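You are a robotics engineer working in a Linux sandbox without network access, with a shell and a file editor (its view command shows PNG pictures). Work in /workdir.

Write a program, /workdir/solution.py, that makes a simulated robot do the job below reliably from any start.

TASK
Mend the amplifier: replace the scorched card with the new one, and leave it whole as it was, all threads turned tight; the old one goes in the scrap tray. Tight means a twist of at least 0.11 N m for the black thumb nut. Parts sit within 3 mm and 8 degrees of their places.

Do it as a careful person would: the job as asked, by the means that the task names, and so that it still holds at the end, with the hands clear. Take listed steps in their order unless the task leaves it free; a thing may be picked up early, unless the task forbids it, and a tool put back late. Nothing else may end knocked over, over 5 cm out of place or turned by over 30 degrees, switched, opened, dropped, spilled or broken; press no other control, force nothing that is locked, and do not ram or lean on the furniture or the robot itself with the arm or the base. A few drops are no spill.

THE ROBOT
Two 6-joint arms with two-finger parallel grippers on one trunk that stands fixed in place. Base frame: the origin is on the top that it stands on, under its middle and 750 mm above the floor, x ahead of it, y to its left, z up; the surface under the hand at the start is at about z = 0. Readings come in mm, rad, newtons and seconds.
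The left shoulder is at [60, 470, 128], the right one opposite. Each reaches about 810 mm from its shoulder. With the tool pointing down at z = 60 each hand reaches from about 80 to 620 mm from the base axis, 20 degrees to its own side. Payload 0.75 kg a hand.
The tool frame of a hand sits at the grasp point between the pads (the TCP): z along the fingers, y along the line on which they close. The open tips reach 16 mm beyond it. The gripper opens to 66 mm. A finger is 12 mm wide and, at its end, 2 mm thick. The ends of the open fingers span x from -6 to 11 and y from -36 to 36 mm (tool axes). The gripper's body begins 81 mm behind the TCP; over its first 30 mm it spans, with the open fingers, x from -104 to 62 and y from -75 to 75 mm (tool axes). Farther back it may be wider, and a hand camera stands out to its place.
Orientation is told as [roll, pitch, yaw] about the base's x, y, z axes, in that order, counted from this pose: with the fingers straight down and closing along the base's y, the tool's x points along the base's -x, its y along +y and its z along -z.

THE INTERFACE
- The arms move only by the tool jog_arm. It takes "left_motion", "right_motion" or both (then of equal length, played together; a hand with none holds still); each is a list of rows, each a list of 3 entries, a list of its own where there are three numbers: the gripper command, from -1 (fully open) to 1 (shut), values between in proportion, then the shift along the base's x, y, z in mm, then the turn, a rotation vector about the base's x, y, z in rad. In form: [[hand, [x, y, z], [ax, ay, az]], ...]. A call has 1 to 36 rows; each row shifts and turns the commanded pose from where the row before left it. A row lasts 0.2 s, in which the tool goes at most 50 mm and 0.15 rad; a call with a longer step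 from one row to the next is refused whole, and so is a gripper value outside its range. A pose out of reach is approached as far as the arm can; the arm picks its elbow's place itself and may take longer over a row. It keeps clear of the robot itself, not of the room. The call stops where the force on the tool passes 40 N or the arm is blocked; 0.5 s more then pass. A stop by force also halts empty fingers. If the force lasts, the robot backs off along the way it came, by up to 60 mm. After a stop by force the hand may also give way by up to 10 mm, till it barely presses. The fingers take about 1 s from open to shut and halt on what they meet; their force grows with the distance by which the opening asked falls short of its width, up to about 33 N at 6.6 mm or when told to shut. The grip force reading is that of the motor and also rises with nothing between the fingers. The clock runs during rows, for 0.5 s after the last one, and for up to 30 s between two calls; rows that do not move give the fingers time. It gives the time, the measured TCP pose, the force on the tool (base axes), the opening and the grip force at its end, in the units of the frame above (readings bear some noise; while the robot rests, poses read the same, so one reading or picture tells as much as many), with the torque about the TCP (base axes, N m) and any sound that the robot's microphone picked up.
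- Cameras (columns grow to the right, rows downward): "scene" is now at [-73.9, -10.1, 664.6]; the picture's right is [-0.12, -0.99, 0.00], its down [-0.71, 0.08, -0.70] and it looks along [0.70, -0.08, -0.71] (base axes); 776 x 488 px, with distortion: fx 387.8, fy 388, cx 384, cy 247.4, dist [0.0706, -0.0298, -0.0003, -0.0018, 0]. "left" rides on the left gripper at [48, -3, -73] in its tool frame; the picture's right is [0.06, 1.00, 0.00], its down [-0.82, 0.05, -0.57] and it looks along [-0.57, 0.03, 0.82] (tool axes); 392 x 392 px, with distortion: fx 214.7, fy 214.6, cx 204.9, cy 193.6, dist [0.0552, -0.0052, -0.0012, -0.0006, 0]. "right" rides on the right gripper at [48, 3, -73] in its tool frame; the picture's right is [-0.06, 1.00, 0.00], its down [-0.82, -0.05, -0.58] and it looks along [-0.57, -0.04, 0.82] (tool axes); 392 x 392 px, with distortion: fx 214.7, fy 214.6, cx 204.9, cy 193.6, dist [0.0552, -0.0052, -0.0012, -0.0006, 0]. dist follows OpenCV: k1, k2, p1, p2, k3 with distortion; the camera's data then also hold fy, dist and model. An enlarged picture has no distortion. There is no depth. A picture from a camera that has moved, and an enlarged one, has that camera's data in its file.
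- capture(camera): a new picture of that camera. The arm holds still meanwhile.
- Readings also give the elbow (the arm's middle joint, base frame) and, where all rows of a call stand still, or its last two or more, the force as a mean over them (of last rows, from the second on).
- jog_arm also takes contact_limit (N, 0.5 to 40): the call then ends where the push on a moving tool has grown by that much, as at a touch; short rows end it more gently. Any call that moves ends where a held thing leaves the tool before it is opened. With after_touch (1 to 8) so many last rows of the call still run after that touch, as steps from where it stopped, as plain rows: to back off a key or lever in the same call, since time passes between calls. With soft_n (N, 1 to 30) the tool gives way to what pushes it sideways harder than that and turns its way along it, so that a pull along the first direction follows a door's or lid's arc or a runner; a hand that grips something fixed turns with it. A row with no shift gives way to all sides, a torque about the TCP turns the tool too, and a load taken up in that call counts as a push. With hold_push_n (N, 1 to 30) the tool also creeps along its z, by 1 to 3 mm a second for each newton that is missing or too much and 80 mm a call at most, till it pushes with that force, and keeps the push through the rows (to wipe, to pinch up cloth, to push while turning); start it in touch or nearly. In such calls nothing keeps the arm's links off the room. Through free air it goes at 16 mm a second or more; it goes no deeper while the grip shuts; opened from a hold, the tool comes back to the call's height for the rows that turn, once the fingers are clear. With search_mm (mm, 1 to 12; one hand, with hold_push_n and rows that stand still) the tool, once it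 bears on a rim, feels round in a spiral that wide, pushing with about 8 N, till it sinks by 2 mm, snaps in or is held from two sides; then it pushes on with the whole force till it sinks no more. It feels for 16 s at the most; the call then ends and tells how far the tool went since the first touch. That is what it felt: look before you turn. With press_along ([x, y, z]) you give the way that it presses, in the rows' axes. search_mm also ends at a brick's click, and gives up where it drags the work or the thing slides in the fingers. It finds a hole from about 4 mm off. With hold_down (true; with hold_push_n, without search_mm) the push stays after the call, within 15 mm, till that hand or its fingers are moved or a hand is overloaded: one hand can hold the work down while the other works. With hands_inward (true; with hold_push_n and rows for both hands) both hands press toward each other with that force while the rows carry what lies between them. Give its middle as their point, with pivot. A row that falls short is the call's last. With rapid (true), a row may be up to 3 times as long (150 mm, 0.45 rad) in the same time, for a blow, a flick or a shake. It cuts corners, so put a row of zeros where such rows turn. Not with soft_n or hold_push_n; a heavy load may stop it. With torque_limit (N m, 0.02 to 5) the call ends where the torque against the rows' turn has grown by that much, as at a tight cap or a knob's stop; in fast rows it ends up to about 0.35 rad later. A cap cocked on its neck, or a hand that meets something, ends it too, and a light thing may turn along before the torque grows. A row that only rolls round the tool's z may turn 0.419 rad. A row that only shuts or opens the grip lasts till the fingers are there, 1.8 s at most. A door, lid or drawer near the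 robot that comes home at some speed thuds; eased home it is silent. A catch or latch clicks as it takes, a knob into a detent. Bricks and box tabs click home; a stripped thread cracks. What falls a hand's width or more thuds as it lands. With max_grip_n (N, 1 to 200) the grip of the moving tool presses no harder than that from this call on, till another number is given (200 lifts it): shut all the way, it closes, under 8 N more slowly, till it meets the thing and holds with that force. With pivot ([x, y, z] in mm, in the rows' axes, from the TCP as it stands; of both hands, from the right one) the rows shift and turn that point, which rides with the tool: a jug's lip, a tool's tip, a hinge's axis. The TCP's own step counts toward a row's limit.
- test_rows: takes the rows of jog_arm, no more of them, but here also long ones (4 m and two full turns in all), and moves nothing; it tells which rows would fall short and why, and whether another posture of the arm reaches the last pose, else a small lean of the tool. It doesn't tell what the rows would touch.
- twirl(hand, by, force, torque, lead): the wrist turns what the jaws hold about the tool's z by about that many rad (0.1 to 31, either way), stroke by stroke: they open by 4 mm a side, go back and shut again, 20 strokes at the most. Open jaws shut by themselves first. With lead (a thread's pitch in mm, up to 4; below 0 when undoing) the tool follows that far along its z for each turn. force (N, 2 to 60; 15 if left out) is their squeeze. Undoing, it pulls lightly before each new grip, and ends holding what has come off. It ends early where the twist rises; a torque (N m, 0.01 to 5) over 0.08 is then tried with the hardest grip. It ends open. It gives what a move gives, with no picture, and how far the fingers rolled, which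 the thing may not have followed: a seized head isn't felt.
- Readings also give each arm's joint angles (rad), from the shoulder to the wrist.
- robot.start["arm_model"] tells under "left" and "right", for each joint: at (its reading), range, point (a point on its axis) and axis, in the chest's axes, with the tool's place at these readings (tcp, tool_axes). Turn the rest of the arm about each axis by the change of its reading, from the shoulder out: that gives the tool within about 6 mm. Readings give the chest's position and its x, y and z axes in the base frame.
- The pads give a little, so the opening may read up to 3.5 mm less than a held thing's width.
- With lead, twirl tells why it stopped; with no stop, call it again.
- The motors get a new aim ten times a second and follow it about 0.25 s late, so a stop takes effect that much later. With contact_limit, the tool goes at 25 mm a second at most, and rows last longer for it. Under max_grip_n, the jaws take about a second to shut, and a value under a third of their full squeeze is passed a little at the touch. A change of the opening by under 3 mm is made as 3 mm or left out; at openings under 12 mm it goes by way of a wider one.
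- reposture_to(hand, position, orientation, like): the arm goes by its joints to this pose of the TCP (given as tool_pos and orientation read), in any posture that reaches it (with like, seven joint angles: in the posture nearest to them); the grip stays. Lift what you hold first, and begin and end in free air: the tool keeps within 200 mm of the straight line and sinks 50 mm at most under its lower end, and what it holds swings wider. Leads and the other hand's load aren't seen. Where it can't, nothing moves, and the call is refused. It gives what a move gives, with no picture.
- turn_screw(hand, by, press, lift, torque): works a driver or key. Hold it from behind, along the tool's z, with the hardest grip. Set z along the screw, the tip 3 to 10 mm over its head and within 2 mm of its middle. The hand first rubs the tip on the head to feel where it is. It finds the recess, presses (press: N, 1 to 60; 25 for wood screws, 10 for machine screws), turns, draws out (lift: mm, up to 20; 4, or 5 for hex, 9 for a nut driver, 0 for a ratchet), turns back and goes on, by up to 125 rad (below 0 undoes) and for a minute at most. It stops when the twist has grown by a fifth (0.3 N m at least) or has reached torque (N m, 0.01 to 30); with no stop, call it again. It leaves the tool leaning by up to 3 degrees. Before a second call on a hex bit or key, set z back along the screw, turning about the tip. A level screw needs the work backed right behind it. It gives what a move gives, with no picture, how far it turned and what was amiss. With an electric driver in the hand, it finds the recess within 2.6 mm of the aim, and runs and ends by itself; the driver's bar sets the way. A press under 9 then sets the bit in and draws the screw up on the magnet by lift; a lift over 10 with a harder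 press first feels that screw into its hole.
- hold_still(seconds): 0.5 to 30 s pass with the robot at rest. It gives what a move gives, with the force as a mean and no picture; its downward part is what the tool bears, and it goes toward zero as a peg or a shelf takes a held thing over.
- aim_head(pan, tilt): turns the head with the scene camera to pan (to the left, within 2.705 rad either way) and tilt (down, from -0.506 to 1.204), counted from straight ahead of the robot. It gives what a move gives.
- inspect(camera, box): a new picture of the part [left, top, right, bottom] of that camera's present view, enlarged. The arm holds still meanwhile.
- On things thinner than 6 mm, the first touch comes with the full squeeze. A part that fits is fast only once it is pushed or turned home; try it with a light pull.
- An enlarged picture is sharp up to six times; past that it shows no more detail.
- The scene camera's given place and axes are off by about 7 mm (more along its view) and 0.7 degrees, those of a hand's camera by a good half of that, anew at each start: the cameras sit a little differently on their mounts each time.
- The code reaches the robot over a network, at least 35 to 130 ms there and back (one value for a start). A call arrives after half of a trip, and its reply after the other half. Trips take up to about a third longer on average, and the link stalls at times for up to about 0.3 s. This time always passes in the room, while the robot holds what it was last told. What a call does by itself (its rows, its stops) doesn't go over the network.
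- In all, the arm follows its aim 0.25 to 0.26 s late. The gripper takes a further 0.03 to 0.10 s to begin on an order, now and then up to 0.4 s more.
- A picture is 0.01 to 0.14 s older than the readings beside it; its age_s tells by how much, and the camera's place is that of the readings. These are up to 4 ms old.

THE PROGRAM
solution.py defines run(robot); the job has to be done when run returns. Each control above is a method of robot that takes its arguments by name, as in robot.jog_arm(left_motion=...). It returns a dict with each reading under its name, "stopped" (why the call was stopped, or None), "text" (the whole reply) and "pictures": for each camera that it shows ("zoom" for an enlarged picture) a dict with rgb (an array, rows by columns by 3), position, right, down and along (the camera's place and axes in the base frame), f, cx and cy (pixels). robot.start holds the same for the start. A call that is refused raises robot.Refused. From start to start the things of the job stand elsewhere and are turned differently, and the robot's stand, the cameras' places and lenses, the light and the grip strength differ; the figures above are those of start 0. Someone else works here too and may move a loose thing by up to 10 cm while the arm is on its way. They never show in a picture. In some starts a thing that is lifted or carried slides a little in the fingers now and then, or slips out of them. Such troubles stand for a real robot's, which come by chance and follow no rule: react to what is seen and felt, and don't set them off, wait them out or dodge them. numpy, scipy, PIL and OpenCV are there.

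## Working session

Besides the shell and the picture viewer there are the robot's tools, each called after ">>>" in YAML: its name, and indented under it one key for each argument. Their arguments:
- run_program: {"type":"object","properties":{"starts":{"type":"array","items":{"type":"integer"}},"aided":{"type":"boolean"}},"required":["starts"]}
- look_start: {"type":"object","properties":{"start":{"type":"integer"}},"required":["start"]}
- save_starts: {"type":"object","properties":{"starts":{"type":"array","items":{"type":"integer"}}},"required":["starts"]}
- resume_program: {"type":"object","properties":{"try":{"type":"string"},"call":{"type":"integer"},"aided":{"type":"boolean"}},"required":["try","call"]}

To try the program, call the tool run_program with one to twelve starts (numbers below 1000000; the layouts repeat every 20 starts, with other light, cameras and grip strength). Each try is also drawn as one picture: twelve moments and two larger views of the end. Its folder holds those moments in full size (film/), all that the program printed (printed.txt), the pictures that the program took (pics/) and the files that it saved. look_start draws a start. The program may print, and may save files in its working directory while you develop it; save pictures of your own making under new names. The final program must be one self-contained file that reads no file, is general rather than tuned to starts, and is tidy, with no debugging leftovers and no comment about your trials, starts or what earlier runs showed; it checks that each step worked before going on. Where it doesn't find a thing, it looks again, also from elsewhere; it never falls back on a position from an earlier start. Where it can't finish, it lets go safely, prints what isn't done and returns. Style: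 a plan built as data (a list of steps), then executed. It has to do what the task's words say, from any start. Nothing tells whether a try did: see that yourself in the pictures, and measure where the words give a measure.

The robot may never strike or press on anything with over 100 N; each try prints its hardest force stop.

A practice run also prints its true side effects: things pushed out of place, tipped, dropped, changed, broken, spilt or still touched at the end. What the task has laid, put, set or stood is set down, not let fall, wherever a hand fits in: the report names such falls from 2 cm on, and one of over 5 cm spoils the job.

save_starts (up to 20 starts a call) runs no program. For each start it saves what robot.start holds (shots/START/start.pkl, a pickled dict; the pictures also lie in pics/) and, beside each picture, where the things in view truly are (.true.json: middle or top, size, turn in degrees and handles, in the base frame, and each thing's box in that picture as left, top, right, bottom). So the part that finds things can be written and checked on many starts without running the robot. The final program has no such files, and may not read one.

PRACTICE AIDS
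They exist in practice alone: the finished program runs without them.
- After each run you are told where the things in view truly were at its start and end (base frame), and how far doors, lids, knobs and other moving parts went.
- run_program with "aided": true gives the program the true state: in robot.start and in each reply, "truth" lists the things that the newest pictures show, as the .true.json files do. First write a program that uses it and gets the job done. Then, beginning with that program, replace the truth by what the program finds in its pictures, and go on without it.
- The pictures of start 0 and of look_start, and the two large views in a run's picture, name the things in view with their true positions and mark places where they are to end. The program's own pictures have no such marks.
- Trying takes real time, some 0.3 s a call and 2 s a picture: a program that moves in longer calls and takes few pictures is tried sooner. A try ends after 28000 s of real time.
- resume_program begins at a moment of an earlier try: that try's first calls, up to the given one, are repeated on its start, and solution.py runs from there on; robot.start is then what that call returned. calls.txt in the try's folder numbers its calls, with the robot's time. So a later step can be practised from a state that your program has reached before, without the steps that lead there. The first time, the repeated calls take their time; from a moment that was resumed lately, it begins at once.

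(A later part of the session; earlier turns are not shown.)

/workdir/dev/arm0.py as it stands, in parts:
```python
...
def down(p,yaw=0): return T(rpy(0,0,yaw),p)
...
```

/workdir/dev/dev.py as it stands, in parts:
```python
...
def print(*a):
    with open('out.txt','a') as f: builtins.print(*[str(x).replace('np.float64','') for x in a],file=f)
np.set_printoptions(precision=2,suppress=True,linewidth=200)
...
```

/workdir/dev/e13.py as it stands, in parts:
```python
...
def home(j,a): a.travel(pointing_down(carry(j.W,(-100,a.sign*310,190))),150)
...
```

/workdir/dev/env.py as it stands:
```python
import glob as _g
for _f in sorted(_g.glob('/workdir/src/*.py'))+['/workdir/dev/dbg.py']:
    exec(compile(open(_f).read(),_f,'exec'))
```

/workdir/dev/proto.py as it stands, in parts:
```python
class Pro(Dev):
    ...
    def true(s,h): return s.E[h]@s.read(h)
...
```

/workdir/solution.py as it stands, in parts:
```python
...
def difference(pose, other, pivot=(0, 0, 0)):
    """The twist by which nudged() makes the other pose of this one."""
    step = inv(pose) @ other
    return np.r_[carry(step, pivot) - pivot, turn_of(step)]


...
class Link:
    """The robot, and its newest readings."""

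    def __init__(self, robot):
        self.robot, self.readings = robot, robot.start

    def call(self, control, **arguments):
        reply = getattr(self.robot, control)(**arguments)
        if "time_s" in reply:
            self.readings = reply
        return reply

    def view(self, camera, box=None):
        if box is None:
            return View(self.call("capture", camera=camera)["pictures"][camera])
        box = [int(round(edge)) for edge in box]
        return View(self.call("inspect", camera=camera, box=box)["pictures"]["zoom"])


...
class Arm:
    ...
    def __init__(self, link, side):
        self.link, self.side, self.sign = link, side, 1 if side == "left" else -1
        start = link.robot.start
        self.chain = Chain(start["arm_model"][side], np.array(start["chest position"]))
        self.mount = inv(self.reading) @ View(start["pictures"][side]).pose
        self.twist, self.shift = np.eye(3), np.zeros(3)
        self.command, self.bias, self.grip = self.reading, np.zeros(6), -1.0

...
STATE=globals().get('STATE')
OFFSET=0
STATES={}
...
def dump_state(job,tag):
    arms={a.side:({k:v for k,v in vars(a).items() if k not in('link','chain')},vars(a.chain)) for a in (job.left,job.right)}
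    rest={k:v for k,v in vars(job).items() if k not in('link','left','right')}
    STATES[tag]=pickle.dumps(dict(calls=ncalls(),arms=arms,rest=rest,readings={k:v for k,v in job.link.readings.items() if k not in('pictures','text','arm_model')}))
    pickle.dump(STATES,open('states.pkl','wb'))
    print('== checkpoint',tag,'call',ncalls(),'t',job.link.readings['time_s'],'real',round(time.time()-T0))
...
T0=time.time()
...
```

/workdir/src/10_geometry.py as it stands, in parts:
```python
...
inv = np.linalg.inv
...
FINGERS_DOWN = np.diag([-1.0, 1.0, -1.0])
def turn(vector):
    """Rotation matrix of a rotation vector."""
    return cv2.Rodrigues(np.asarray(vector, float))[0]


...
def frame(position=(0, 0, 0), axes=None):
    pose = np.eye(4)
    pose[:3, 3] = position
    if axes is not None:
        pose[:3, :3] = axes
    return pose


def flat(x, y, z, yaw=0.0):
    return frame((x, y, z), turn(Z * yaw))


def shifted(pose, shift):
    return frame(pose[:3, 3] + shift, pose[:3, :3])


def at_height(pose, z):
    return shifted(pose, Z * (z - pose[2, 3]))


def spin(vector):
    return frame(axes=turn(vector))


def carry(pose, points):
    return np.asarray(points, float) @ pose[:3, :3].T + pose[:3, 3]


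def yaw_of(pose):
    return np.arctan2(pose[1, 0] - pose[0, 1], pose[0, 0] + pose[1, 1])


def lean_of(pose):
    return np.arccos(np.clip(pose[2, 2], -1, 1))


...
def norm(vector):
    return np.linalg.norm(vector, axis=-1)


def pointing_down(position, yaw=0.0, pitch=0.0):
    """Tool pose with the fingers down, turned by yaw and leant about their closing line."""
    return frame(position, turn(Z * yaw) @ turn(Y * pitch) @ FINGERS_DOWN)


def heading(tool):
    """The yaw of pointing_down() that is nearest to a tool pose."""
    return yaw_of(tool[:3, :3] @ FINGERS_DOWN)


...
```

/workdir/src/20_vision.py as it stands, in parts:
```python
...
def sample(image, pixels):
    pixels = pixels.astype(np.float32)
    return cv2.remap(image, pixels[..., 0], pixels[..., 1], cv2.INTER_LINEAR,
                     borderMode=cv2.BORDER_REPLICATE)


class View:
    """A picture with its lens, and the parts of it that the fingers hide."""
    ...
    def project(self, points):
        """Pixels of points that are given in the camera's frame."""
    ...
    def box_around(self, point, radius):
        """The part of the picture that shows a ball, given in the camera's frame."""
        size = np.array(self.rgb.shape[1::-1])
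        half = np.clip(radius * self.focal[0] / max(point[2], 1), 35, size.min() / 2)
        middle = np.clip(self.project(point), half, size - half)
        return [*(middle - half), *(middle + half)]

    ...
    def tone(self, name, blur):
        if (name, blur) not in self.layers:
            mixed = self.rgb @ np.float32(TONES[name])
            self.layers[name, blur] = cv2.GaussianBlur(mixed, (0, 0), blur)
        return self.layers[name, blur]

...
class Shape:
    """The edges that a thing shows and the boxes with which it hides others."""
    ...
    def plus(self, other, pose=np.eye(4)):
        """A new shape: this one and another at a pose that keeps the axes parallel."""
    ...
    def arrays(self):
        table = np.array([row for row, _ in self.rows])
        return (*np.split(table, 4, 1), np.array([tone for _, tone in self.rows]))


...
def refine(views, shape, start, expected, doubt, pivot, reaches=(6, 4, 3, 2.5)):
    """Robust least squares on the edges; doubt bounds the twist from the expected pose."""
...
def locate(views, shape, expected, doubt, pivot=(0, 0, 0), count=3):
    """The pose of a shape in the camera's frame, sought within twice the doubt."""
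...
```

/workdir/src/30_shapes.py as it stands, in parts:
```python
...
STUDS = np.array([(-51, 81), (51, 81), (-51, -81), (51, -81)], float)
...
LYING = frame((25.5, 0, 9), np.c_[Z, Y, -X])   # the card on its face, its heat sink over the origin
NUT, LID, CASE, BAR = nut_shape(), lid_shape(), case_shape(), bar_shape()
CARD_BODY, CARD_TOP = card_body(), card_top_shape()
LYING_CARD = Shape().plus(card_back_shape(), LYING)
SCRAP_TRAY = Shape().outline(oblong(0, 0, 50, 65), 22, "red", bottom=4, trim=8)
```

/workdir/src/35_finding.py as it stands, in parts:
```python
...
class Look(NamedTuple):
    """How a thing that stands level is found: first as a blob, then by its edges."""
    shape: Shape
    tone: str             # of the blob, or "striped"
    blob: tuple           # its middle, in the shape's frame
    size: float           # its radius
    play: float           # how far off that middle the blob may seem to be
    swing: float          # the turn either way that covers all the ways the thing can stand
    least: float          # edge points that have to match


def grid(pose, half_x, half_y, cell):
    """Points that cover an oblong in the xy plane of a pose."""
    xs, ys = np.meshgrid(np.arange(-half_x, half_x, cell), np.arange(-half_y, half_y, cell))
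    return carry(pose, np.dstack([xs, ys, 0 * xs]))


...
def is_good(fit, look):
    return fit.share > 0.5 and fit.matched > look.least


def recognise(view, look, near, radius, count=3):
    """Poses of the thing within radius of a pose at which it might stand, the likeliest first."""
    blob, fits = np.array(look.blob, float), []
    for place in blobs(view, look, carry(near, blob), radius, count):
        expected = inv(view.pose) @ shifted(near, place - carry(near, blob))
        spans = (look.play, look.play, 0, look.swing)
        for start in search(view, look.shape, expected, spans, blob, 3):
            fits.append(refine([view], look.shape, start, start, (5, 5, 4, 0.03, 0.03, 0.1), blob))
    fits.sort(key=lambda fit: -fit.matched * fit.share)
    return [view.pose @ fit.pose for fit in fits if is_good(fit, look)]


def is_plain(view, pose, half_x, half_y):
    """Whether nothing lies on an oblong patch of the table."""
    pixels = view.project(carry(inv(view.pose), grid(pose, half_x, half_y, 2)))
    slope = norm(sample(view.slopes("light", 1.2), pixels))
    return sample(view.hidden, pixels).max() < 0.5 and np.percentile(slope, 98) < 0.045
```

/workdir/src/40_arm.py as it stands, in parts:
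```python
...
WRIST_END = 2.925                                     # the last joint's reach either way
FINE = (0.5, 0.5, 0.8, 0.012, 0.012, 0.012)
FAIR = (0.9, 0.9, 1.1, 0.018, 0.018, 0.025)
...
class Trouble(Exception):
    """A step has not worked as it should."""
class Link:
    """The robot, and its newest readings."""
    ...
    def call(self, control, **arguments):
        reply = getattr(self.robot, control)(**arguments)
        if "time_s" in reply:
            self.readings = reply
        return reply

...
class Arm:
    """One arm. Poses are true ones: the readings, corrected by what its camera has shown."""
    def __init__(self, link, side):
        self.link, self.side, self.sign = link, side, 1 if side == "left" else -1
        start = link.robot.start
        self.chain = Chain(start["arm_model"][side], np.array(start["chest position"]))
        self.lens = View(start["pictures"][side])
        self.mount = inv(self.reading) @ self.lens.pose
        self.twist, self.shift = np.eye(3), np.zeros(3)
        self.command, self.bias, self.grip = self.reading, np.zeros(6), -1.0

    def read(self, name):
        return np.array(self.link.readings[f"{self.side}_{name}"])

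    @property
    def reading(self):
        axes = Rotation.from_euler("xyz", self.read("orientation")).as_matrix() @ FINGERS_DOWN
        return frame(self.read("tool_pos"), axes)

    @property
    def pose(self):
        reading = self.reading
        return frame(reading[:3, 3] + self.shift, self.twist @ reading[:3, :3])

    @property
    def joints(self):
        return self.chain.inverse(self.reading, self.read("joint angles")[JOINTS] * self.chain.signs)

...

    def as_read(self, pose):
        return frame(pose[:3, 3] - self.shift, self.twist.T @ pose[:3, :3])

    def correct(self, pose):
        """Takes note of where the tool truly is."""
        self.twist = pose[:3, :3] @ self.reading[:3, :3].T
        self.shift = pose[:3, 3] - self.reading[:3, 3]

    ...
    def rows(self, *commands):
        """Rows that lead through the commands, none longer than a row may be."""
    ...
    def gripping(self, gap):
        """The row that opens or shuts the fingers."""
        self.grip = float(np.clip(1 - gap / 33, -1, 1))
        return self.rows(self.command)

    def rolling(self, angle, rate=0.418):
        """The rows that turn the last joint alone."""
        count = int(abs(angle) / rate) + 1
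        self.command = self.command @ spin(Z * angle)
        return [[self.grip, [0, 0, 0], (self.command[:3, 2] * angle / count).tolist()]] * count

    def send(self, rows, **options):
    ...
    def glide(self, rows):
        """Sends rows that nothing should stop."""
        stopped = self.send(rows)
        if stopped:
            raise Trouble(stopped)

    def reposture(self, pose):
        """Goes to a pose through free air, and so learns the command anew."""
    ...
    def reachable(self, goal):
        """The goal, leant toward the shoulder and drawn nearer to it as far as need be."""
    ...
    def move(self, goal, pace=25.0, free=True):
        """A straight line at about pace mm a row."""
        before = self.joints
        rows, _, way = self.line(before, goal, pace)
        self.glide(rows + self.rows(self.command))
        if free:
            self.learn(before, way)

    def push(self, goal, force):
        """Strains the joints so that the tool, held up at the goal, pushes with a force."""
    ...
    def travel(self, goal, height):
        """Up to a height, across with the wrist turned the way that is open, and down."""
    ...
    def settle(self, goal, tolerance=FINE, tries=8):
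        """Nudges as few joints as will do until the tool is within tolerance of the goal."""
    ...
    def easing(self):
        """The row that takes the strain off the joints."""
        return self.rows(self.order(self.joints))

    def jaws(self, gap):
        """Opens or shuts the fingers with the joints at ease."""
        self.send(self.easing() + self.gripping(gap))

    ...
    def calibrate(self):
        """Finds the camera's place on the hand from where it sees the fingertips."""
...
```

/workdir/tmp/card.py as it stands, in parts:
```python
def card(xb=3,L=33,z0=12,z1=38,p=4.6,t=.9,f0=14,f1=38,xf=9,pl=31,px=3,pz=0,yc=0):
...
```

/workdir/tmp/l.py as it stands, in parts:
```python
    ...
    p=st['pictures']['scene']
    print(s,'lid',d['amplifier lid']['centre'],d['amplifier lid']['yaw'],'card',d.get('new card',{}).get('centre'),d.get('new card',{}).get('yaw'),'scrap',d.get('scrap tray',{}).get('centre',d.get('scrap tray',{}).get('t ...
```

```bash
cd /workdir && python3 - <<'E'
def sub(f,a,b):
    t=open(f).read(); assert t.count(a)==1,(f,a,t.count(a)); open(f,'w').write(t.replace(a,b))
sub('src/30_shapes.py','22, "red", bottom=4, trim=8)','22, "red", trim=8)')
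A='src/40_arm.py'
sub(A,'''    @property
    def pose(self):
        reading = self.reading
        return frame(reading[:3, 3] + self.shift, self.twist @ reading[:3, :3])
''','''    @property
    def pose(self):
        return self.as_true(self.reading)
''')
sub(A,'''    def as_read(self, pose):''','''    def as_true(self, reading):
        return frame(reading[:3, 3] + self.shift, self.twist @ reading[:3, :3])

    def as_read(self, pose):''')
sub(A,'''    def rolling(self, angle,''','''    def turning_wrist(self, angle):
        """The rows that bring the last joint to an angle, with the others at ease."""
        return self.easing() + self.rolling(angle - self.joints[5])

    def rolling(self, angle,''')
sub(A,'''        self.lens = View(start["pictures"][side])
''','''        self.home = pointing_down((230, self.sign * 450, 190))
        self.lens = View(start["pictures"][side])
''')
F='src/35_finding.py'
sub(F,'''    least: float          # edge points that have to match
''','''    least: float          # edge points that have to match
    tilt: float = 0.03    # by how much a fit may tilt it
''')
sub(F,'''            fits.append(refine([view], look.shape, start, start, (5, 5, 4, 0.03, 0.03, 0.1), blob))
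''','''            doubt = (5, 5, look.size / 10 + 1, look.tilt, look.tilt, 0.1)
            fits.append(refine([view], look.shape, start, start, doubt, blob))
''')
E
cat > src/50_parts.py <<'E'
# --------------------------------------------------------------------- parts

@dataclass(eq=False)
class Part:
    """A thing of the job: how it is seen, held and seated, and where it is now."""
    name: str
    look: Look
    grips: list                   # tool poses in its own frame, the best first
    width: float = 0              # the fingers' gap on it
    opening: float = 0            # the gap with which they go round it
    turns: tuple = (0,)           # turns about its z that make no difference to it
    seat: np.ndarray = None       # its pose in the amplifier's frame
    lead: float = 0               # how far above its seat it first touches
    spots: tuple = ()             # places to put it aside at, from the amplifier, for a left hand
    room: tuple = ()              # half the size of the free patch that it needs there
    side: str = None              # the hand that deals with it
    seated: bool = False
    place: np.ndarray = None      # where that hand last knew it to stand loose, as read
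    held: np.ndarray = None       # its pose in the tool's frame


def pinch(height, yaw=0.0, pitch=0.0, depth=0.0):
    """A grip whose pads, at a depth beyond the TCP, have their middle over the origin."""
    return pointing_down((0, 0, height), yaw, pitch) @ frame((-2.5, 0, -depth))


def make_parts():
    socket, half_turn = frame((0, -28, 12)), (0, np.pi)
    upright = dict(grips=[pinch(40, -np.pi / 2, 0.3)], width=17, opening=44, seat=socket, lead=8,
                   side="right")
    parts = [
        Part(name, Look(NUT, "dark", (0, 0, 10), 11, 8, 0, 14, 0.004),
             [pointing_down((1, 0, 19))], 20.7, 36, (0, np.pi / 2, -np.pi / 2),
             frame((*stud, 66)), 8, [(-116, y, 5) for y in range(30, 400, 60)], (13, 24), seated=True)
        for name, stud in zip(NUTS, STUDS)]
    parts += [
        Part("lid", Look(LID, "blue", (0, 0, 3), 80, 50, np.pi / 2, 60), [pinch(25)], 13.5, 36,
             half_turn, frame((0, 0, 63)), 11,
             [(-240, 170, 0), (-240, 110, 0), (-70, 230, 5), (-70, 310, 5)], (70, 100), seated=True),
        Part("bar", Look(BAR, "yellow", (0, 0, 8), 14, 30, np.pi / 2, 40, 0.01),
             [pinch(19, -np.pi / 2, 0.3)], 11.7, 36, half_turn, frame((0, -28, 51)), 9,
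             [(x, y, 5) for y in (190, 310) for x in (-60, -110)], (22, 58), "right", True),
        Part("scorched card", Look(CARD_BODY, "dark", (0, 0, 20), 20, 20, np.pi, 40), **upright,
             seated=True),
        Part("new card", Look(CARD_TOP, "green", (0, 0, 38), 20, 10, np.pi, 40, 0.04), **upright),
        Part("lying card", Look(LYING_CARD, "striped", (0, 0, 17), 11, 10, np.pi, 50, 0.06),
             [pinch(16, yaw, pitch, 12) for pitch in (0, 0.3, -0.3) for yaw in half_turn], 30.7, 52,
             spots=[(x, y, 5) for y in (200, 290) for x in (-60, 0)], room=(45, 45), side="left"),
        Part("scrap tray", Look(SCRAP_TRAY, "red", (0, 0, 12), 50, 25, np.pi / 2, 30),
             upright["grips"], turns=half_turn, side="right")]
    return {part.name: part for part in parts}


NUTS = ("front left nut", "rear left nut", "front right nut", "rear right nut")


E
cat > src/60_job.py <<'E'
# ----------------------------------------------------------------------- job

TRAVEL = 130                                  # the TCP's height on its way from place to place
STROKE = 2 * WRIST_END
HANDOVER = frame((200, 0, 150), turn(Z * np.pi / 2) @ turn(-Y * np.pi / 4)) @ frame((0, 0, -30))
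PATCHES = [(20, 170), (20, 400), (-200, 170), (20, -100), (-200, -100)]
LOOKOUTS = [(100, 50), (100, -50), (60, 190), (-70, 190), (0, 320), (-140, 40), (-140, -90),
            (-240, 170)]
PROBES = [(0, 0), (1.4, 0), (-1.4, 0), (0, 1.4), (0, -1.4)]


class Hands:
    """What the robot knows of the bench, and the moves that the steps have in common."""

    def __init__(self, robot):
        self.link = Link(robot)
        self.arms = {side: Arm(self.link, side) for side in ("left", "right")}
        self.parts = make_parts()
        self.amp = None           # the amplifier's pose
        self.head = None          # a picture of the scene camera, with its true pose

    def amplifier(self):
        """The amplifier's shape as it is now."""
        closed = self.parts["lid"].seated
        shape = Shape() if closed else CASE
        for part in self.parts.values():
            if part.seated and closed == (part.seat[2, 3] > 60):
                shape = shape.plus(part.look.shape, part.seat)
        return shape

    def overview(self, point=None, radius=None):
        """A picture of the scene camera, whole or round a point."""
        eye = self.head.pose
        box = None if point is None else self.head.box_around(carry(inv(eye), point), radius)
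        view = self.link.view("scene", box)
        view.pose = eye
        return view

    def spot_amplifier(self, near):
        """Where the scene camera shows the amplifier, if it does."""
        shape = self.amplifier()
        look = (Look(shape, "blue", (0, 0, 66), 80, 50, np.pi / 2, 120) if self.parts["lid"].seated
                else Look(shape, "blue", (0, 58, 44), 18, 12, np.pi / 2, 120))
        view = self.overview(near[:3, 3], 260)
        return next(iter(recognise(view, look, near, 220)), None)

    def hand_view(self, arm, point=None, radius=None, of=None):
        """A picture of a hand's camera, which knows what the hand's load hides."""
        view = arm.view(point, radius)
        view.solids = [(inv(arm.mount) @ part.held, part.look.shape.boxes)
                       for part in self.parts.values()
                       if part.side == arm.side and part.held is not None and part is not of]
        return view

    def fix(self, arm, doubt=4):
        """Corrects the arm's pose by where its camera sees the amplifier."""
        view = self.hand_view(arm)
        pivot = carry(inv(self.amp), at_height(arm.pose, 65)[:3, 3])
        fit = locate([view], self.amplifier(), inv(view.pose) @ self.amp,
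                     (doubt, doubt, 2 + doubt / 3, 0.04, 0.04, 0.04), pivot)
        if fit.share < 0.4 or fit.matched < 40:
            raise Trouble("the amplifier isn't where it was")
        arm.correct(self.amp @ inv(fit.pose) @ inv(arm.mount))

    def sight(self, part, pose, across, up):
        """The part's pose as its hand sees it, near a given one."""
        look = part.look
        size = norm(look.shape.arrays[0] - look.blob).max()
        view = self.hand_view(self.arms[part.side], carry(pose, look.blob), size + 12, part)
        fit = locate([view], look.shape, inv(view.pose) @ pose,
                     (across, across, up, look.tilt, look.tilt, min(look.swing + 0.004, 0.04)),
                     look.blob)
        if not is_good(fit, look):
            raise Trouble(f"the {part.name} isn't seen where it should be")
        return view.pose @ fit.pose

    def gauge(self, part):
        """Measures how the part sits in the hand."""
        self.check_hold(part)
        tool = self.arms[part.side].pose
        part.held = inv(tool) @ self.sight(part, tool @ part.held, 2, 2)

    def holds(self, part):
        return part.held is not None and abs(self.arms[part.side].gap - part.width) < 2.5

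    def check_hold(self, part):
        if not self.holds(part):
            raise Trouble(f"the {part.name} isn't in the hand")

    def go_home(self, arm):
        if norm(arm.pose[:3, 3] - arm.home[:3, 3]) > 40:
            arm.travel(arm.home, TRAVEL + 20)

    def arm_for(self, part):
        """The part's arm, with the other one out of its way."""
        if part.side is None:
            part.side = "left" if (self.amp @ part.seat)[1, 3] > 0 else "right"
        self.go_home(self.arms["right" if part.side == "left" else "left"])
        return self.arms[part.side]

    def best_grip(self, part, pose):
        """The part's pose, turned as makes no difference to it, and the handiest grip on it."""
        arm, half = self.arms[part.side], part.opening / 2
        outline = [(x, side * y, z) for side in (-1, 1) for x, y, z in (
            (-6, half + 3, 16), (11, half + 3, 16), (-10, half + 12, -5), (14, half + 12, -5),
            (-12, half + 20, -25), (17, half + 20, -25), (-20, half + 32, -50), (20, half + 32, -50),
            (-104, 75, -81), (62, 75, -81), (-104, 0, -81), (62, 0, -60))]
        choices = []
        for grip, angle in itertools.product(part.grips, part.turns):
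            turned = pose @ spin(Z * angle)
            tool = turned @ grip
            slack = min(*arm.slack(tool), *arm.slack(shifted(tool, Z * 28)))
            inside = np.min([72, 99, 78] - abs(carry(inv(self.amp) @ tool, outline)), axis=1)
            outward = tool[:3, 0] @ (arm.chain.points[0] - tool[:3, 3]) / 600
            choices.append((20 * (slack < 0) - 4 * min(slack, 0.3) + np.maximum(inside, 0).sum()
                            + 6 * lean_of(grip @ frame(axes=FINGERS_DOWN)) + abs(angle)
                            + 0.3 * outward, turned, grip))
        return min(choices, key=lambda choice: choice[0])[1:]

    def hints(self, part):
        """Poses near which a loose part may stand, the likeliest first."""
        arm = self.arms[part.side]
        if part.place is not None:
            yield arm.as_true(part.place)
        self.go_home(arm)
        for x, y in PATCHES:
            patch = self.amp @ frame((x, arm.sign * y, 4))
            yield from recognise(self.overview(patch[:3, 3], 170), part.look, patch, 170, 4)[:1]
        for x, y in LOOKOUTS:
            yield self.amp @ frame((x, arm.sign * y, 4))

    def find(self, part):
        """Brings the part's hand over it, wherever it stands loose, and returns its pose."""
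        arm = self.arm_for(part)
        for hint in self.hints(part):
            pose, grip = self.best_grip(part, hint)
            arm.travel(at_height(pose @ grip, TRAVEL), TRAVEL)
            view = self.hand_view(arm, carry(pose, part.look.blob), 110)
            poses = [found for found in recognise(view, part.look, pose, 110)
                     if np.any(abs(carry(inv(self.amp), found[:2, 3].tolist() + [0])[:2]) > (70, 100))]
            if poses:
                return min(poses, key=lambda found: norm(found[:2, 3] - pose[:2, 3]) // 20)
        raise Trouble(f"the {part.name} is nowhere to be seen")

    def close_on(self, part, pose, goal):
        """Goes the last way to a grip on the part and shuts the fingers."""
        arm = self.arms[part.side]
        arm.move(goal, 7)
        arm.settle(goal, FAIR)
        arm.jaws(0)
        part.held = inv(arm.pose) @ pose
        self.check_hold(part)

    def let_go(self, part):
        """Opens the fingers and lifts them clear."""
        arm = self.arms[part.side]
        arm.jaws(part.opening)
        part.held = None
        arm.move(shifted(arm.pose, Z * 20), 10, free=False)

    def hold(self, part):
        """The arm that holds the loose part; picks it up if it is not in the hand."""
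        arm = self.arm_for(part)
        if not self.holds(part):
            part.held = None
            arm.jaws(part.opening)
            pose, grip = self.best_grip(part, self.find(part))
            part.place = arm.as_read(pose)
            arm.travel(shifted(pose @ grip, Z * 28), TRAVEL)
            pose = self.sight(part, pose, 4, 2)
            arm.move(shifted(pose @ grip, Z * 12), 8)
            pose = self.sight(part, pose, 2, 1)
            self.close_on(part, pose, pose @ grip)
            arm.move(shifted(arm.pose, Z * 26), 7, free=False)
            self.gauge(part)
        return arm

    def over_seat(self, part, goal):
        """Brings the part's hand just over a pose at the amplifier, looking as it comes down."""
        arm = self.arm_for(part)
        arm.travel(at_height(goal, TRAVEL), TRAVEL)
        self.fix(arm, 8)
        arm.move(goal, 15)
        self.fix(arm)
        return arm

    def grasp(self, part, wrist=None, rise=0):
        """Takes hold of a seated part; of a nut, with the wrist at an angle."""
        seat = shifted(self.amp @ part.seat, Z * rise)
        self.arm_for(part).jaws(part.opening)
        arm = self.over_seat(part, shifted(seat @ part.grips[0], Z * 18))
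        if wrist is not None:
            arm.glide(arm.turning_wrist(wrist))
            seat = flat(*seat[:3, 3], heading(arm.pose))
        self.close_on(part, seat, seat @ part.grips[0])
        return arm

    def rises(self, arm, lift, pace=4):
        """Lifts the hand a little; whether it has followed or is held back."""
        start = arm.pose
        arm.move(shifted(start, Z * lift), pace, free=False)
        return arm.pose[2, 3] - start[2, 3] > max(lift / 2, lift - 6)

    def set_down(self, part, spot):
        """Lowers the held part onto a spot until that bears it, and lets go."""
        arm, goal = self.arms[part.side], spot @ inv(part.held)
        arm.travel(shifted(goal, Z * 14), TRAVEL)
        self.check_hold(part)
        for depth in (4, 8, 12, 16):
            arm.move(shifted(goal, -Z * depth), 4, free=False)
            if arm.pose[2, 3] > goal[2, 3] - depth + 2.5:
                break
        part.place = arm.as_read(arm.pose @ part.held)
        self.let_go(part)

    def height(self, part):
        """How far the held part is above its seat."""
        return (self.arms[part.side].pose @ part.held)[2, 3] - part.seat[2, 3]

    def aim(self, part, height, probe=(0, 0)):
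        """The tool pose that has the held part so far over its seat."""
        return shifted(self.amp @ part.seat, (*probe, height)) @ inv(part.held)

    def engage(self, part):
        """Lowers the held part onto its pins or into its socket; returns where it went in."""
        arm = self.arms[part.side]
        for probe in PROBES:
            above = self.aim(part, part.lead + 2, probe)
            arm.move(above, 5)
            arm.settle(above, FINE)
            arm.move(self.aim(part, part.lead - 7, probe), 2.5, free=False)
            if self.height(part) < part.lead - 3:
                return probe
            self.rises(arm, 5)
        raise Trouble(f"the {part.name} doesn't go onto its seat")

    def check_seat(self, part, tolerance):
        """Looks whether the part, let go of, is down on its seat."""
        seat = self.amp @ part.seat
        if self.sight(part, seat, 0.8, 4)[2, 3] - seat[2, 3] > tolerance:
            raise Trouble(f"the {part.name} stands too high")


class Job(Hands):
    """The steps. Each can be begun again after a trouble."""

    def get_ready(self):
        for arm in self.arms.values():
            arm.reposture(arm.home)
        for pan in (0, 0.4, -0.4):
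            self.link.call("aim_head", pan=pan, tilt=0.95)
            self.head = self.link.view("scene")
            pose = self.spot_amplifier(flat(340, 450 * pan, 0))
            if pose is not None:
                break
        else:
            raise Trouble("the amplifier is nowhere to be seen")
        self.amp = flat(*pose[:2, 3], 0, yaw_of(pose))
        self.head.pose = self.amp @ inv(pose) @ self.head.pose
        for arm in self.arms.values():
            arm.travel(pointing_down(carry(self.amp, (-120, arm.sign * 320, 150))), 150)
            arm.calibrate()
            arm.travel(pointing_down(carry(self.amp, (-30, arm.sign * 70, 160))), 160)
            self.fix(arm, 16)
            self.go_home(arm)

    def unscrew(self, nut):
        arm = self.grasp(nut, WRIST_END)
        arm.glide(arm.rolling(-STROKE))
        for stroke in range(2, 13):
            arm.glide(arm.gripping(31) + arm.rows(shifted(arm.command, Z * 0.75))
                      + arm.rolling(STROKE) + arm.gripping(0) + arm.rolling(-STROKE))
            self.check_hold(nut)
            if stroke >= 7:
                nut.held = inv(arm.pose) @ flat(*(self.amp @ nut.seat)[:2, 3], 71, heading(arm.pose))
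                if self.rises(arm, 5):
                    nut.seated = False
                    self.rises(arm, 10)
                    return
                arm.glide(arm.turning_wrist(-WRIST_END))
        raise Trouble(f"the {nut.name} doesn't come off")

    def lift_off(self, part):
        if not self.rises(self.grasp(part), part.lead + 8):
            raise Trouble(f"the {part.name} doesn't come off")
        self.check_hold(part)
        part.seated = False

    def put_aside(self, part):
        arm, view = self.hold(part), self.overview()
        for x, y, z in part.spots:
            spot = self.amp @ frame((x, arm.sign * y, z))
            if is_plain(view, spot, *part.room):
                part.held = inv(part.grips[0]) if part.name in NUTS else part.held
                self.set_down(part, spot)
                self.sight(part, arm.as_true(part.place), 3, 1)
                return
        raise Trouble(f"there is no room for the {part.name}")

    def pull_out(self, card):
        arm = self.grasp(card)
        start = arm.pose
        for force in range(3, 30, 2):
            arm.push(at_height(start, arm.pose[2, 3] + 0.5), Z * force)
            if self.height(card) > card.lead - 2:
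                break
        self.fix(arm)
        if self.height(card) < card.lead - 3:
            raise Trouble("the card doesn't come out of its socket")
        card.seated = False
        arm.move(self.aim(card, 45), 8, free=False)
        self.check_hold(card)

    def scrap(self, card):
        arm, tray = self.hold(card), self.parts["scrap tray"]
        pose = self.best_grip(tray, self.find(tray))[0]
        card.opening = 60
        self.set_down(card, flat(*pose[:2, 3], 9, yaw_of(pose)))
        self.rises(arm, 40, 20)
        view = arm.view()
        floor = view.project(carry(inv(view.pose), grid(pose @ frame((0, 0, 12)), 40, 52, 2)))
        dark = (sample(view.tone("red", 1), floor) < 25) & (sample(view.hidden, floor) < 0.5)
        if dark.sum() < 100:
            raise Trouble("the scorched card isn't in the scrap tray")

    def hand_over(self, card):
        """The left hand picks the new card up by its back, and the right takes it by its top."""
        lying, taker = self.parts["lying card"], self.arms[card.side]
        giver = self.hold(lying)
        if lean_of(lying.held @ frame(axes=FINGERS_DOWN)) > 0.18:
            self.put_aside(lying)
            self.hold(lying)
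        giver.travel(HANDOVER @ inv(lying.held @ LYING), 160)
        self.gauge(lying)
        pose = giver.pose @ lying.held @ LYING
        taker.jaws(card.opening)
        taker.travel(pose @ card.grips[0] @ frame((0, 0, -45)), 190)
        pose = self.sight(card, pose, 5, 4)
        taker.move(pose @ card.grips[0] @ frame((0, 0, -20)), 10)
        pose = self.sight(card, pose, 2, 2)
        self.close_on(card, pose, pose @ card.grips[0])
        giver.jaws(66)
        lying.held = None
        giver.move(giver.pose @ frame((0, 0, -70)))
        self.gauge(card)

    def plug_in(self, card):
        if not self.holds(card):
            card.held = None
            self.hand_over(card)
        arm = self.over_seat(card, self.aim(card, card.lead + 12))
        self.gauge(card)
        arm.move(self.aim(card, card.lead + 3), 8)
        self.fix(arm)
        self.engage(card)
        for force in range(6, 33, 3):
            arm.push(shifted(arm.pose, -Z * 0.5), -Z * force)
        card.seated = True
        self.let_go(card)
        self.check_seat(card, 2)

    def put_on(self, part):
        """Lowers the bar onto its pins or the lid onto its studs."""
        arm = self.arm_for(part)
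        if part.name == "lid":
            if not self.holds(part):
                self.over_seat(part, shifted(self.amp @ part.seat @ part.grips[0], Z * 13))
            self.hold(part)
            arm.travel(self.aim(part, part.lead + 6), TRAVEL)
        else:
            self.hold(part)
            self.over_seat(part, self.aim(part, part.lead + 5))
        self.gauge(part)
        arm.move(self.aim(part, -4, self.engage(part)), 3, free=False)
        if self.height(part) > 2.5:
            raise Trouble(f"the {part.name} doesn't go all the way down")
        part.seated = True
        self.let_go(part)
        self.check_seat(part, 3)

    def start_thread(self, nut):
        self.hold(nut)
        arm = self.over_seat(nut, self.aim(nut, nut.lead + 8))
        self.gauge(nut)
        stud = (self.amp @ nut.seat)[:3, 3]
        for probe in PROBES:
            arm.glide(arm.turning_wrist(-WRIST_END))
            above = pointing_down(stud + (*probe, nut.lead + 1.5), heading(arm.pose))
            above = above @ frame(-nut.held[:3, 3])
            arm.move(above, 5)
            arm.settle(above, FINE)
            arm.move(shifted(above, -Z * 8), 3, free=False)
            arm.glide(arm.rolling(WRIST_END - arm.joints[5]))
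            if not self.rises(arm, 5):
                nut.seated = True
                return self.let_go(nut)
        raise Trouble(f"the {nut.name} doesn't take the thread")

    def tighten(self, nut):
        arm = self.grasp(nut, -WRIST_END, 2.5)
        for _ in range(10):
            if arm.send(arm.rolling(WRIST_END - arm.joints[5]), torque_limit=0.06):
                arm.glide(arm.easing() + arm.gripping(31) + arm.rolling(-arm.joints[5])
                          + arm.gripping(0) + arm.rolling(-0.8))
                self.check_hold(nut)
                if arm.send(arm.rolling(2.4, 0.15), torque_limit=0.14):
                    break
            arm.glide(arm.gripping(31) + arm.rolling(-WRIST_END - arm.joints[5]) + arm.gripping(0))
            self.check_hold(nut)
        else:
            raise Trouble(f"the {nut.name} doesn't get tight")
        self.let_go(nut)
        arm.reposture(at_height(self.amp @ nut.seat @ nut.grips[0], 112))
        self.fix(arm)
        self.check_seat(nut, 1.5)

    def stand_clear(self):
        for arm in self.arms.values():
            self.go_home(arm)
        if self.spot_amplifier(self.amp) is None:
            raise Trouble("the amplifier doesn't look whole")

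    def recover(self):
        """Takes the hands out of the work, with what they hold loose, and looks afresh."""
        loads = {}
        for part in self.parts.values():
            if self.holds(part) and not part.seated and "left" not in loads:
                loads[part.side] = part
            else:
                part.held = None
        for arm in sorted(self.arms.values(), key=lambda arm: arm.side in loads):
            if arm.side not in loads:
                arm.jaws(max(arm.gap + 8, 36) if arm.grip > 0 else arm.gap)
                arm.move(arm.pose @ frame((0, 0, -25)), 8, free=False)
            arm.move(arm.reachable(at_height(arm.pose, max(arm.pose[2, 3], TRAVEL + 20))), 15,
                     free=False)
            self.go_home(arm)
            arm.reposture(arm.home)
        if self.amp is not None:
            pose = self.spot_amplifier(self.amp)
            if pose is not None:
                self.amp = flat(*pose[:2, 3], 0, yaw_of(pose))

    def give_up(self):
        """Sets down what the hands hold, and takes them out of the work."""
        self.recover()
        for part in self.parts.values():
            if self.holds(part):
                arm = self.arms[part.side]
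                self.set_down(part, self.amp @ frame((-70, arm.sign * 310, 5)))
                self.go_home(arm)


E
cat > src/70_plan.py <<'E'
# ---------------------------------------------------------------------- plan

class Step(NamedTuple):
    words: str
    action: object
    part: str = None


PLAN = [
    Step("find the amplifier", Job.get_ready),
    *[step for nut in NUTS for step in (Step(f"undo the {nut}", Job.unscrew, nut),
                                        Step(f"put the {nut} aside", Job.put_aside, nut))],
    Step("lift off the lid", Job.lift_off, "lid"),
    Step("put the lid aside", Job.put_aside, "lid"),
    Step("lift off the retainer bar", Job.lift_off, "bar"),
    Step("put the retainer bar aside", Job.put_aside, "bar"),
    Step("pull out the scorched card", Job.pull_out, "scorched card"),
    Step("put the scorched card in the scrap tray", Job.scrap, "scorched card"),
    Step("plug in the new card", Job.plug_in, "new card"),
    Step("put the retainer bar on", Job.put_on, "bar"),
    Step("put the lid on", Job.put_on, "lid"),
    *[step for nut in NUTS for step in (Step(f"start the {nut}", Job.start_thread, nut),
                                        Step(f"tighten the {nut}", Job.tighten, nut))],
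    Step("stand clear and look the amplifier over", Job.stand_clear),
]
ATTEMPTS = 4


def perform(job, step, troubles):
    """Tries a step until it has worked; returns whether it has."""
    for attempt in range(ATTEMPTS):
        try:
            if attempt:
                job.recover()
            step.action(job, *[job.parts[step.part]] if step.part else [])
            return True
        except troubles as trouble:
            print(f"Trouble while trying to {step.words}: {trouble}")
    return False


def run(robot):
    job, troubles = Job(robot), (Trouble, robot.Refused)
    for done, step in enumerate(PLAN):
        if not perform(job, step, troubles):
            print("Not done:", "; ".join(step.words for step in PLAN[done:]))
            try:
                job.give_up()
            except troubles as trouble:
                print("The hands could not be cleared:", trouble)
            return
    print("The amplifier is mended.")
E
cat > tmp/g1.py <<'E'
exec(open('/workdir/dev/env.py').read())
import json,time
class R: pass
for s in range(20):
    r=R(); r.start=pickle.load(open(f'shots/{s}/start.pkl','rb'))
    d={t['name']:t for t in json.load(open(f'shots/{s}/pics/000_scene.true.json'))['things']}
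    j=Job(r); j.amp=flat(340,d['amplifier lid']['centre'][1],0); c=d['new card']; yaw=np.radians(c['yaw'])
    zc=np.array([np.cos(yaw-np.pi/2),np.sin(yaw-np.pi/2),0]); C=frame(np.array(c['centre'])-19*zc,np.c_[Z,np.cross(zc,Z),zc])
    p=j.parts['lying card']; t=time.time(); pose,g=j.best_grip(p,C@inv(LYING)); a=j.arms['left']
    k=[i for i,x in enumerate(p.grips) if x is g][0]
    Hh=HANDOVER@inv(inv(g)@LYING)
    print(s,'grip',k,'slack',np.round(a.slack(pose@g),2),np.round(a.slack(shifted(pose@g,Z*28)),2),'H',np.round(a.slack(Hh),2),np.round(j.arms['right'].slack(HANDOVER@j.parts['new card'].grips[0]),2),'%.1fs'%(time.time()-t), (a.reachable(at_height(pose@g,130))[:3,2]).round(2))
    if s in(1,9):
        for n,q in j.parts.items():
            if q.seat is not None:
                side=q.side or ("left" if (j.amp @ q.seat)[1, 3] > 0 else "right"); G=j.amp@q.seat@q.grips[0]
                print('   ',n,side,[np.round(j.arms[side].slack(shifted(G,Z*h)),2) for h in(0,20)],np.round(j.arms[side].slack(at_height(G,130)),2),[np.round(min(j.arms[side].slack(j.amp@frame((x,j.arms[side].sign*y,z))@q.grips[0])),2) for x,y,z in q.spots[:4]])
E
python3 tmp/g1.py | sed 's/np.float64//g; s/array//g'
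```

```text
0 grip 3 slack [0.35 0.98] [0.3  0.95] H [1.14 2.45] [1.25 2.57] 0.1s [-0.05 -0.29 -0.96]
1 grip 0 slack [1.19 1.23] [1.1  1.23] H [1.43 0.7 ] [1.25 2.57] 0.0s [ 0.  0. -1.]
    front left nut left [([0.96, 1.98]), ([0.9 , 1.98])] [0.82 1.98] [(1.12), (1.2), (1.26), (1.3)]
    rear left nut left [([0.85, 2.16]), ([0.79, 2.16])] [0.72 2.16] [(1.12), (1.2), (1.26), (1.3)]
    front right nut right [([0.61, 1.82]), ([0.56, 1.82])] [0.5  1.82] [(0.55), (0.91), (1.09), (1.18)]
    rear right nut right [([0.13, 1.98]), ([0.05, 1.98])] [-0.11  1.98] [(0.55), (0.91), (1.09), (1.18)]
    lid left [([0.76, 1.97]), ([0.71, 1.97])] [0.65 1.97] [(1.3), (1.26), (1.26), (1.28)]
    bar right [([0.54, 0.4 ]), ([0.5 , 0.39])] [0.39 0.37] [(0.65), (0.52), (1.01), (0.89)]
    scorched card right [([0.57, 0.41]), ([0.53, 0.4 ])] [0.39 0.37] []
    new card right [([0.57, 0.41]), ([0.53, 0.4 ])] [0.39 0.37] []
2 grip 0 slack [1.22 0.34] [1.12 0.34] H [1.43 0.7 ] [1.25 2.57] 0.0s [ 0.  0. -1.]
3 grip 0 slack [1.05 0.75] [0.97 0.75] H [1.43 0.7 ] [1.25 2.57] 0.0s [ 0.  0. -1.]
4 grip 1 slack [1.16 0.67] [1.07 0.67] H [1.41 2.04] [1.25 2.57] 0.0s [ 0.  0. -1.]
5 grip 1 slack [1.19 0.47] [1.1  0.47] H [1.41 2.03] [1.25 2.57] 0.0s [ 0.  0. -1.]
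6 grip 0 slack [1.2  0.47] [1.11 0.47] H [1.43 0.7 ] [1.25 2.57] 0.0s [ 0.  0. -1.]
7 grip 1 slack [1.17 2.5 ] [1.08 2.5 ] H [1.41 2.04] [1.25 2.57] 0.0s [ 0.  0. -1.]
8 grip 0 slack [1.13 0.94] [1.04 0.94] H [1.43 0.7 ] [1.25 2.57] 0.0s [ 0.  0. -1.]
9 grip 0 slack [1.12 2.59] [1.04 2.59] H [1.43 0.7 ] [1.25 2.57] 0.0s [ 0.  0. -1.]
    front left nut left [([0.81, 1.86]), ([0.75, 1.86])] [0.68 1.86] [(0.8), (1.05), (1.15), (1.22)]
    rear left nut left [([0.45, 2.03]), ([0.4 , 2.03])] [0.32 2.03] [(0.8), (1.05), (1.15), (1.22)]
    front right nut right [([0.91, 1.93]), ([0.85, 1.93])] [0.77 1.93] [(1.05), (1.15), (1.22), (1.27)]
    rear right nut right [([0.76, 2.1 ]), ([0.72, 2.1 ])] [0.65 2.1 ] [(1.05), (1.15), (1.22), (1.27)]
    lid right [([0.54, 1.93]), ([0.49, 1.93])] [0.42 1.93] [(1.28), (1.22), (1.24), (1.27)]
    bar right [([1.02, 0.58]), ([0.99, 0.56])] [0.91 0.53] [(0.95), (0.82), (1.39), (1.31)]
    scorched card right [([1.05, 0.59]), ([1.02, 0.57])] [0.91 0.53] []
    new card right [([1.05, 0.59]), ([1.02, 0.57])] [0.91 0.53] []
10 grip 0 slack [1.16 1.2 ] [1.07 1.2 ] H [1.43 0.7 ] [1.25 2.57] 0.0s [ 0.  0. -1.]
11 grip 0 slack [1.2  2.58] [1.1  2.58] H [1.43 0.7 ] [1.25 2.57] 0.0s [ 0.  0. -1.]
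12 grip 1 slack [0.99 1.02] [0.91 1.02] H [1.41 2.04] [1.25 2.57] 0.0s [ 0.  0. -1.]
13 grip 0 slack [1.15 1.09] [1.07 1.09] H [1.43 0.7 ] [1.25 2.57] 0.0s [ 0.  0. -1.]
14 grip 1 slack [1.22 2.75] [1.12 2.75] H [1.41 2.04] [1.25 2.57] 0.0s [ 0.  0. -1.]
15 grip 0 slack [0.5  0.87] [0.45 0.87] H [1.43 0.7 ] [1.25 2.57] 0.0s [ 0.  0. -1.]
16 grip 1 slack [1.11 0.66] [1.02 0.66] H [1.41 2.03] [1.25 2.57] 0.0s [ 0.  0. -1.]
17 grip 0 slack [1.19 0.69] [1.1  0.69] H [1.43 0.7 ] [1.25 2.57] 0.0s [ 0.  0. -1.]
18 grip 1 slack [1.14 1.21] [1.05 1.21] H [1.41 2.03] [1.25 2.57] 0.0s [ 0.  0. -1.]
19 grip 1 slack [1.19 0.62] [1.09 0.62] H [1.41 2.04] [1.25 2.57] 0.0s [ 0.  0. -1.]
```

```bash
cd /workdir && cat > dev/ed.py <<'E'
def sub(f,a,b):
    import glob
    f=glob.glob('/workdir/src/%s*.py'%f)[0]
    t=open(f).read(); assert t.count(a)==1,(f,a,t.count(a)); open(f,'w').write(t.replace(a,b))
E
python3 - <<'E'
exec(open('/workdir/dev/ed.py').read())
sub('60','''                part.held = inv(part.grips[0]) if part.name in NUTS else part.held
''','')
sub('60','''        card.opening = 60
''','')
sub('60','''        self.rises(arm, 40, 20)
''','''        arm.move(shifted(arm.pose, Z * 40))
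''')
sub('60','''if self.holds(part) and not part.seated and "left" not in loads:''','''if self.holds(part) and not part.seated:''')
sub('60','''                     if np.any(abs(carry(inv(self.amp), found[:2, 3].tolist() + [0])[:2]) > (70, 100))]''','''                     if np.any(abs((inv(self.amp) @ found)[:2, 3]) > (70, 100))]''')
E
cat > dev/full.py <<'E'
import pickle, builtins, base64, zlib, time, traceback
def print(*a):
    with open('out.txt','a') as f: builtins.print(*[str(x).replace('np.float64','') for x in a],file=f)
np.set_printoptions(precision=1,suppress=True,linewidth=200)
LOG=[]; OFFSET=0; STATES={}; STATE=globals().get('STATE'); T0=time.time(); JOB=[None]
def ncalls(): return OFFSET+len(LOG)
_call=Link.call
def _logged(self,control,**kw):
    try: r=_call(self,control,**kw)
    except Exception as e:
        print(ncalls(),'REFUSED',control,e); raise
    LOG.append((ncalls()+1,control,kw,dict(r),{k:v for k,v in self.readings.items() if k not in('pictures','truth','text','arm_model')}))
    if r.get('stopped'): print(ncalls(),'STOPPED',r['stopped'][:70])
    if r.get('heard'): print(ncalls(),'SOUND',r['heard'])
    return r
Link.call=_logged
_view=Arm.view
def _view2(self,*a):
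    v=_view(self,*a); LOG[-1][3].update(cam=v.pose.copy(),mount=self.mount.copy(),gap=self.gap,side=self.side); return v
Arm.view=_view2
_ov=Hands.overview
def _ov2(self,*a):
    v=_ov(self,*a); LOG[-1][3].update(eye=v.pose.copy()); return v
Hands.overview=_ov2
DEG=np.array([1,1,1,57.3,57.3,57.3])
_locate=locate
def locate(views,shape,expected,doubt,pivot=(0,0,0),count=3):
    f=_locate(views,shape,expected,doubt,pivot,count)
    import sys; who=sys._getframe(1); name=who.f_code.co_name
    if name=='sight': name=sys._getframe(2).f_code.co_name+':'+who.f_locals['part'].name
    LOG[-1][3].update(fit=f.pose,expected=expected,doubt=doubt,pivot=pivot,rows=shape.rows,boxes=shape.boxes,solids=views[0].solids,who=name)
    print(ncalls(),' ',name,round(f.matched),'%.2f'%f.share,difference(expected,f.pose,pivot)*DEG); return f
_rec=recognise; _good=is_good; FITS=[]
def is_good(f,l): FITS.append('%d/%.2f'%(f.matched,f.share)); return _good(f,l)
def recognise(view,look,near,radius,count=3):
    FITS.clear(); r=_rec(view,look,near,radius,count)
    print(ncalls(),'  recognise',look.tone,' '.join(FITS[:5]),[(p[:3,3],round(np.degrees(yaw_of(p)))) for p in r[:1]],'near',near[:3,3]); return r
def truth(name,near=None):
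    T=JOB[0].link.readings.get('truth',[]); key={'new':'new card','lyi':'new card','sco':'scorched','lid':'lid','bar':'bar','scr':'scrap tray'}.get(name[:3],'nut')
    T=[t for t in T if key in t['name'] and 'centre' in t]
    if near is not None: T=sorted(T,key=lambda t:norm(np.array(t['centre'])-near))[:1]
    return ' '.join('%s y%d t%d'%(np.array(t['centre']),t['yaw'],t['tilt']) for t in T)
def say(a,t=''):
    j=JOB[0]; h=[p for p in j.parts.values() if p.side==a.side and p.held is not None]
    print(ncalls(),t,a.side[0],a.pose[:3,3],'q6 %.2f'%a.joints[5],'gap',a.gap,'F',a.read('force'),*(['est',(a.pose@h[0].held)[:3,3],'true',truth(h[0].name,a.pose[:3,3])] if h else []))
def traced(cls,name,fn):
    f=getattr(cls,name)
    def g(self,*a,**k):
        r=f(self,*a,**k); fn(self,r,*a,**k); return r
    setattr(cls,name,g)
traced(Arm,'push',lambda s,r,g,F:say(s,'  push %.0f amp %s'%(F[2],[(t['centre'],t['tilt']) for t in s.link.readings.get('truth',[]) if 'bench' in t['name']])))
traced(Arm,'settle',lambda s,r,*a,**k:say(s,'  settle %.1f'%r))
traced(Arm,'move',lambda s,r,g,pace=25,free=True:None if free else say(s,'  move to z %.1f'%g[2,3]))
traced(Hands,'close_on',lambda s,r,p,*a:say(s.arms[p.side],'  grip'))
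_plain=is_plain
def is_plain(view,pose,hx,hy):
    r=_plain(view,pose,hx,hy)
    if not r: print(ncalls(),'  not plain',pose[:3,3])
    return r
FIELDS=('side','seated','place','held')
def dump_state(job,tag):
    arms={s:({k:v for k,v in vars(a).items() if k not in('link','chain','lens')},vars(a.chain)) for s,a in job.arms.items()}
    def lens(v): return None if v is None else dict(focal=v.focal,centre=v.centre,dist=v.dist,pose=v.pose,shape=v.rgb.shape)
    STATES[tag]=pickle.dumps(dict(calls=ncalls(),step=tag,arms=arms,lens={s:lens(a.lens) for s,a in job.arms.items()},head=lens(job.head),amp=job.amp,
        parts={n:{k:getattr(p,k) for k in FIELDS} for n,p in job.parts.items()},readings={k:v for k,v in job.link.readings.items() if k not in('pictures','text','arm_model')}))
    pickle.dump(STATES,open('states.pkl','wb'))
def load_state(robot):
    global OFFSET
    s=pickle.loads(zlib.decompress(base64.b64decode(STATE))); OFFSET=s['calls']
    def lens(d):
        v=object.__new__(View); vars(v).update(d); v.rgb=np.zeros(d['shape']); return v
    job=object.__new__(Job); job.link=Link(robot); job.link.readings=s['readings']; job.amp=s['amp']; job.head=lens(s['head']); job.arms={}; job.parts=make_parts()
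    for side,(av,cv) in s['arms'].items():
        a=object.__new__(Arm); vars(a).update(av); a.link=job.link; a.chain=object.__new__(Chain); vars(a.chain).update(cv); a.lens=lens(s['lens'][side]); job.arms[side]=a
    for n,d in s['parts'].items(): vars(job.parts[n]).update(d)
    return job,s['step']
def run(robot):
    job,first=load_state(robot) if STATE else (Job(robot),0); JOB[0]=job; troubles=(Trouble,robot.Refused)
    try:
        for k,step in enumerate(globals().get('DEVPLAN',PLAN)):
            if k<first: continue
            if k>=globals().get('LAST',99): break
            if k: dump_state(job,k)
            print('== %d %s | call %d t %.0f real %.0f'%(k,step.words,ncalls(),job.link.readings['time_s'],time.time()-T0))
            if not perform(job,step,troubles):
                print('GAVE UP'); builtins.print('GAVE UP at',step.words); job.give_up(); return
        print('== END call %d t %.0f real %.0f'%(ncalls(),job.link.readings['time_s'],time.time()-T0))
    except Exception:
        print(traceback.format_exc()); raise
    finally:
        pickle.dump((robot.start,LOG),open('log.pkl','wb'))
E
cat > dev/mk.py <<'E'
# usage: mk.py [extra.py|-] [run step]   -> solution.py (dev build);  mk.py final -> clean build
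import sys,glob,pickle,zlib,base64
txt=''.join(open(f).read() for f in sorted(glob.glob('/workdir/src/*.py')))
if sys.argv[1:]!=['final']:
    if len(sys.argv)>2:
        d=glob.glob('/workdir/runs/%s*'%sys.argv[2])[0]
        st=pickle.load(open(d+'/states.pkl','rb'))[int(sys.argv[3])]
        txt+='STATE=%r\n'%base64.b64encode(zlib.compress(st))
        print('resume',d.split('/')[-1],'call',pickle.loads(st)['calls'])
    txt+=open('/workdir/dev/full.py').read()
    if len(sys.argv)>1 and sys.argv[1]!='-': txt+=open(sys.argv[1]).read()
compile(txt,'s','exec')
open('/workdir/solution.py','w').write(txt)
E
cat > dev/x1.py <<'E'
ATTEMPTS=2
def _t1(job):
    p=job.parts['lying card']; job.hand_over(job.parts['new card'])
def _t2(job):
    job.scrap(job.parts['new card'])
DEVPLAN=[PLAN[0],Step('handover',_t1),Step('scrap',_t2),Step('clear',Job.stand_clear)]
E
python3 dev/mk.py dev/x1.py
```

```text
(no output)
```

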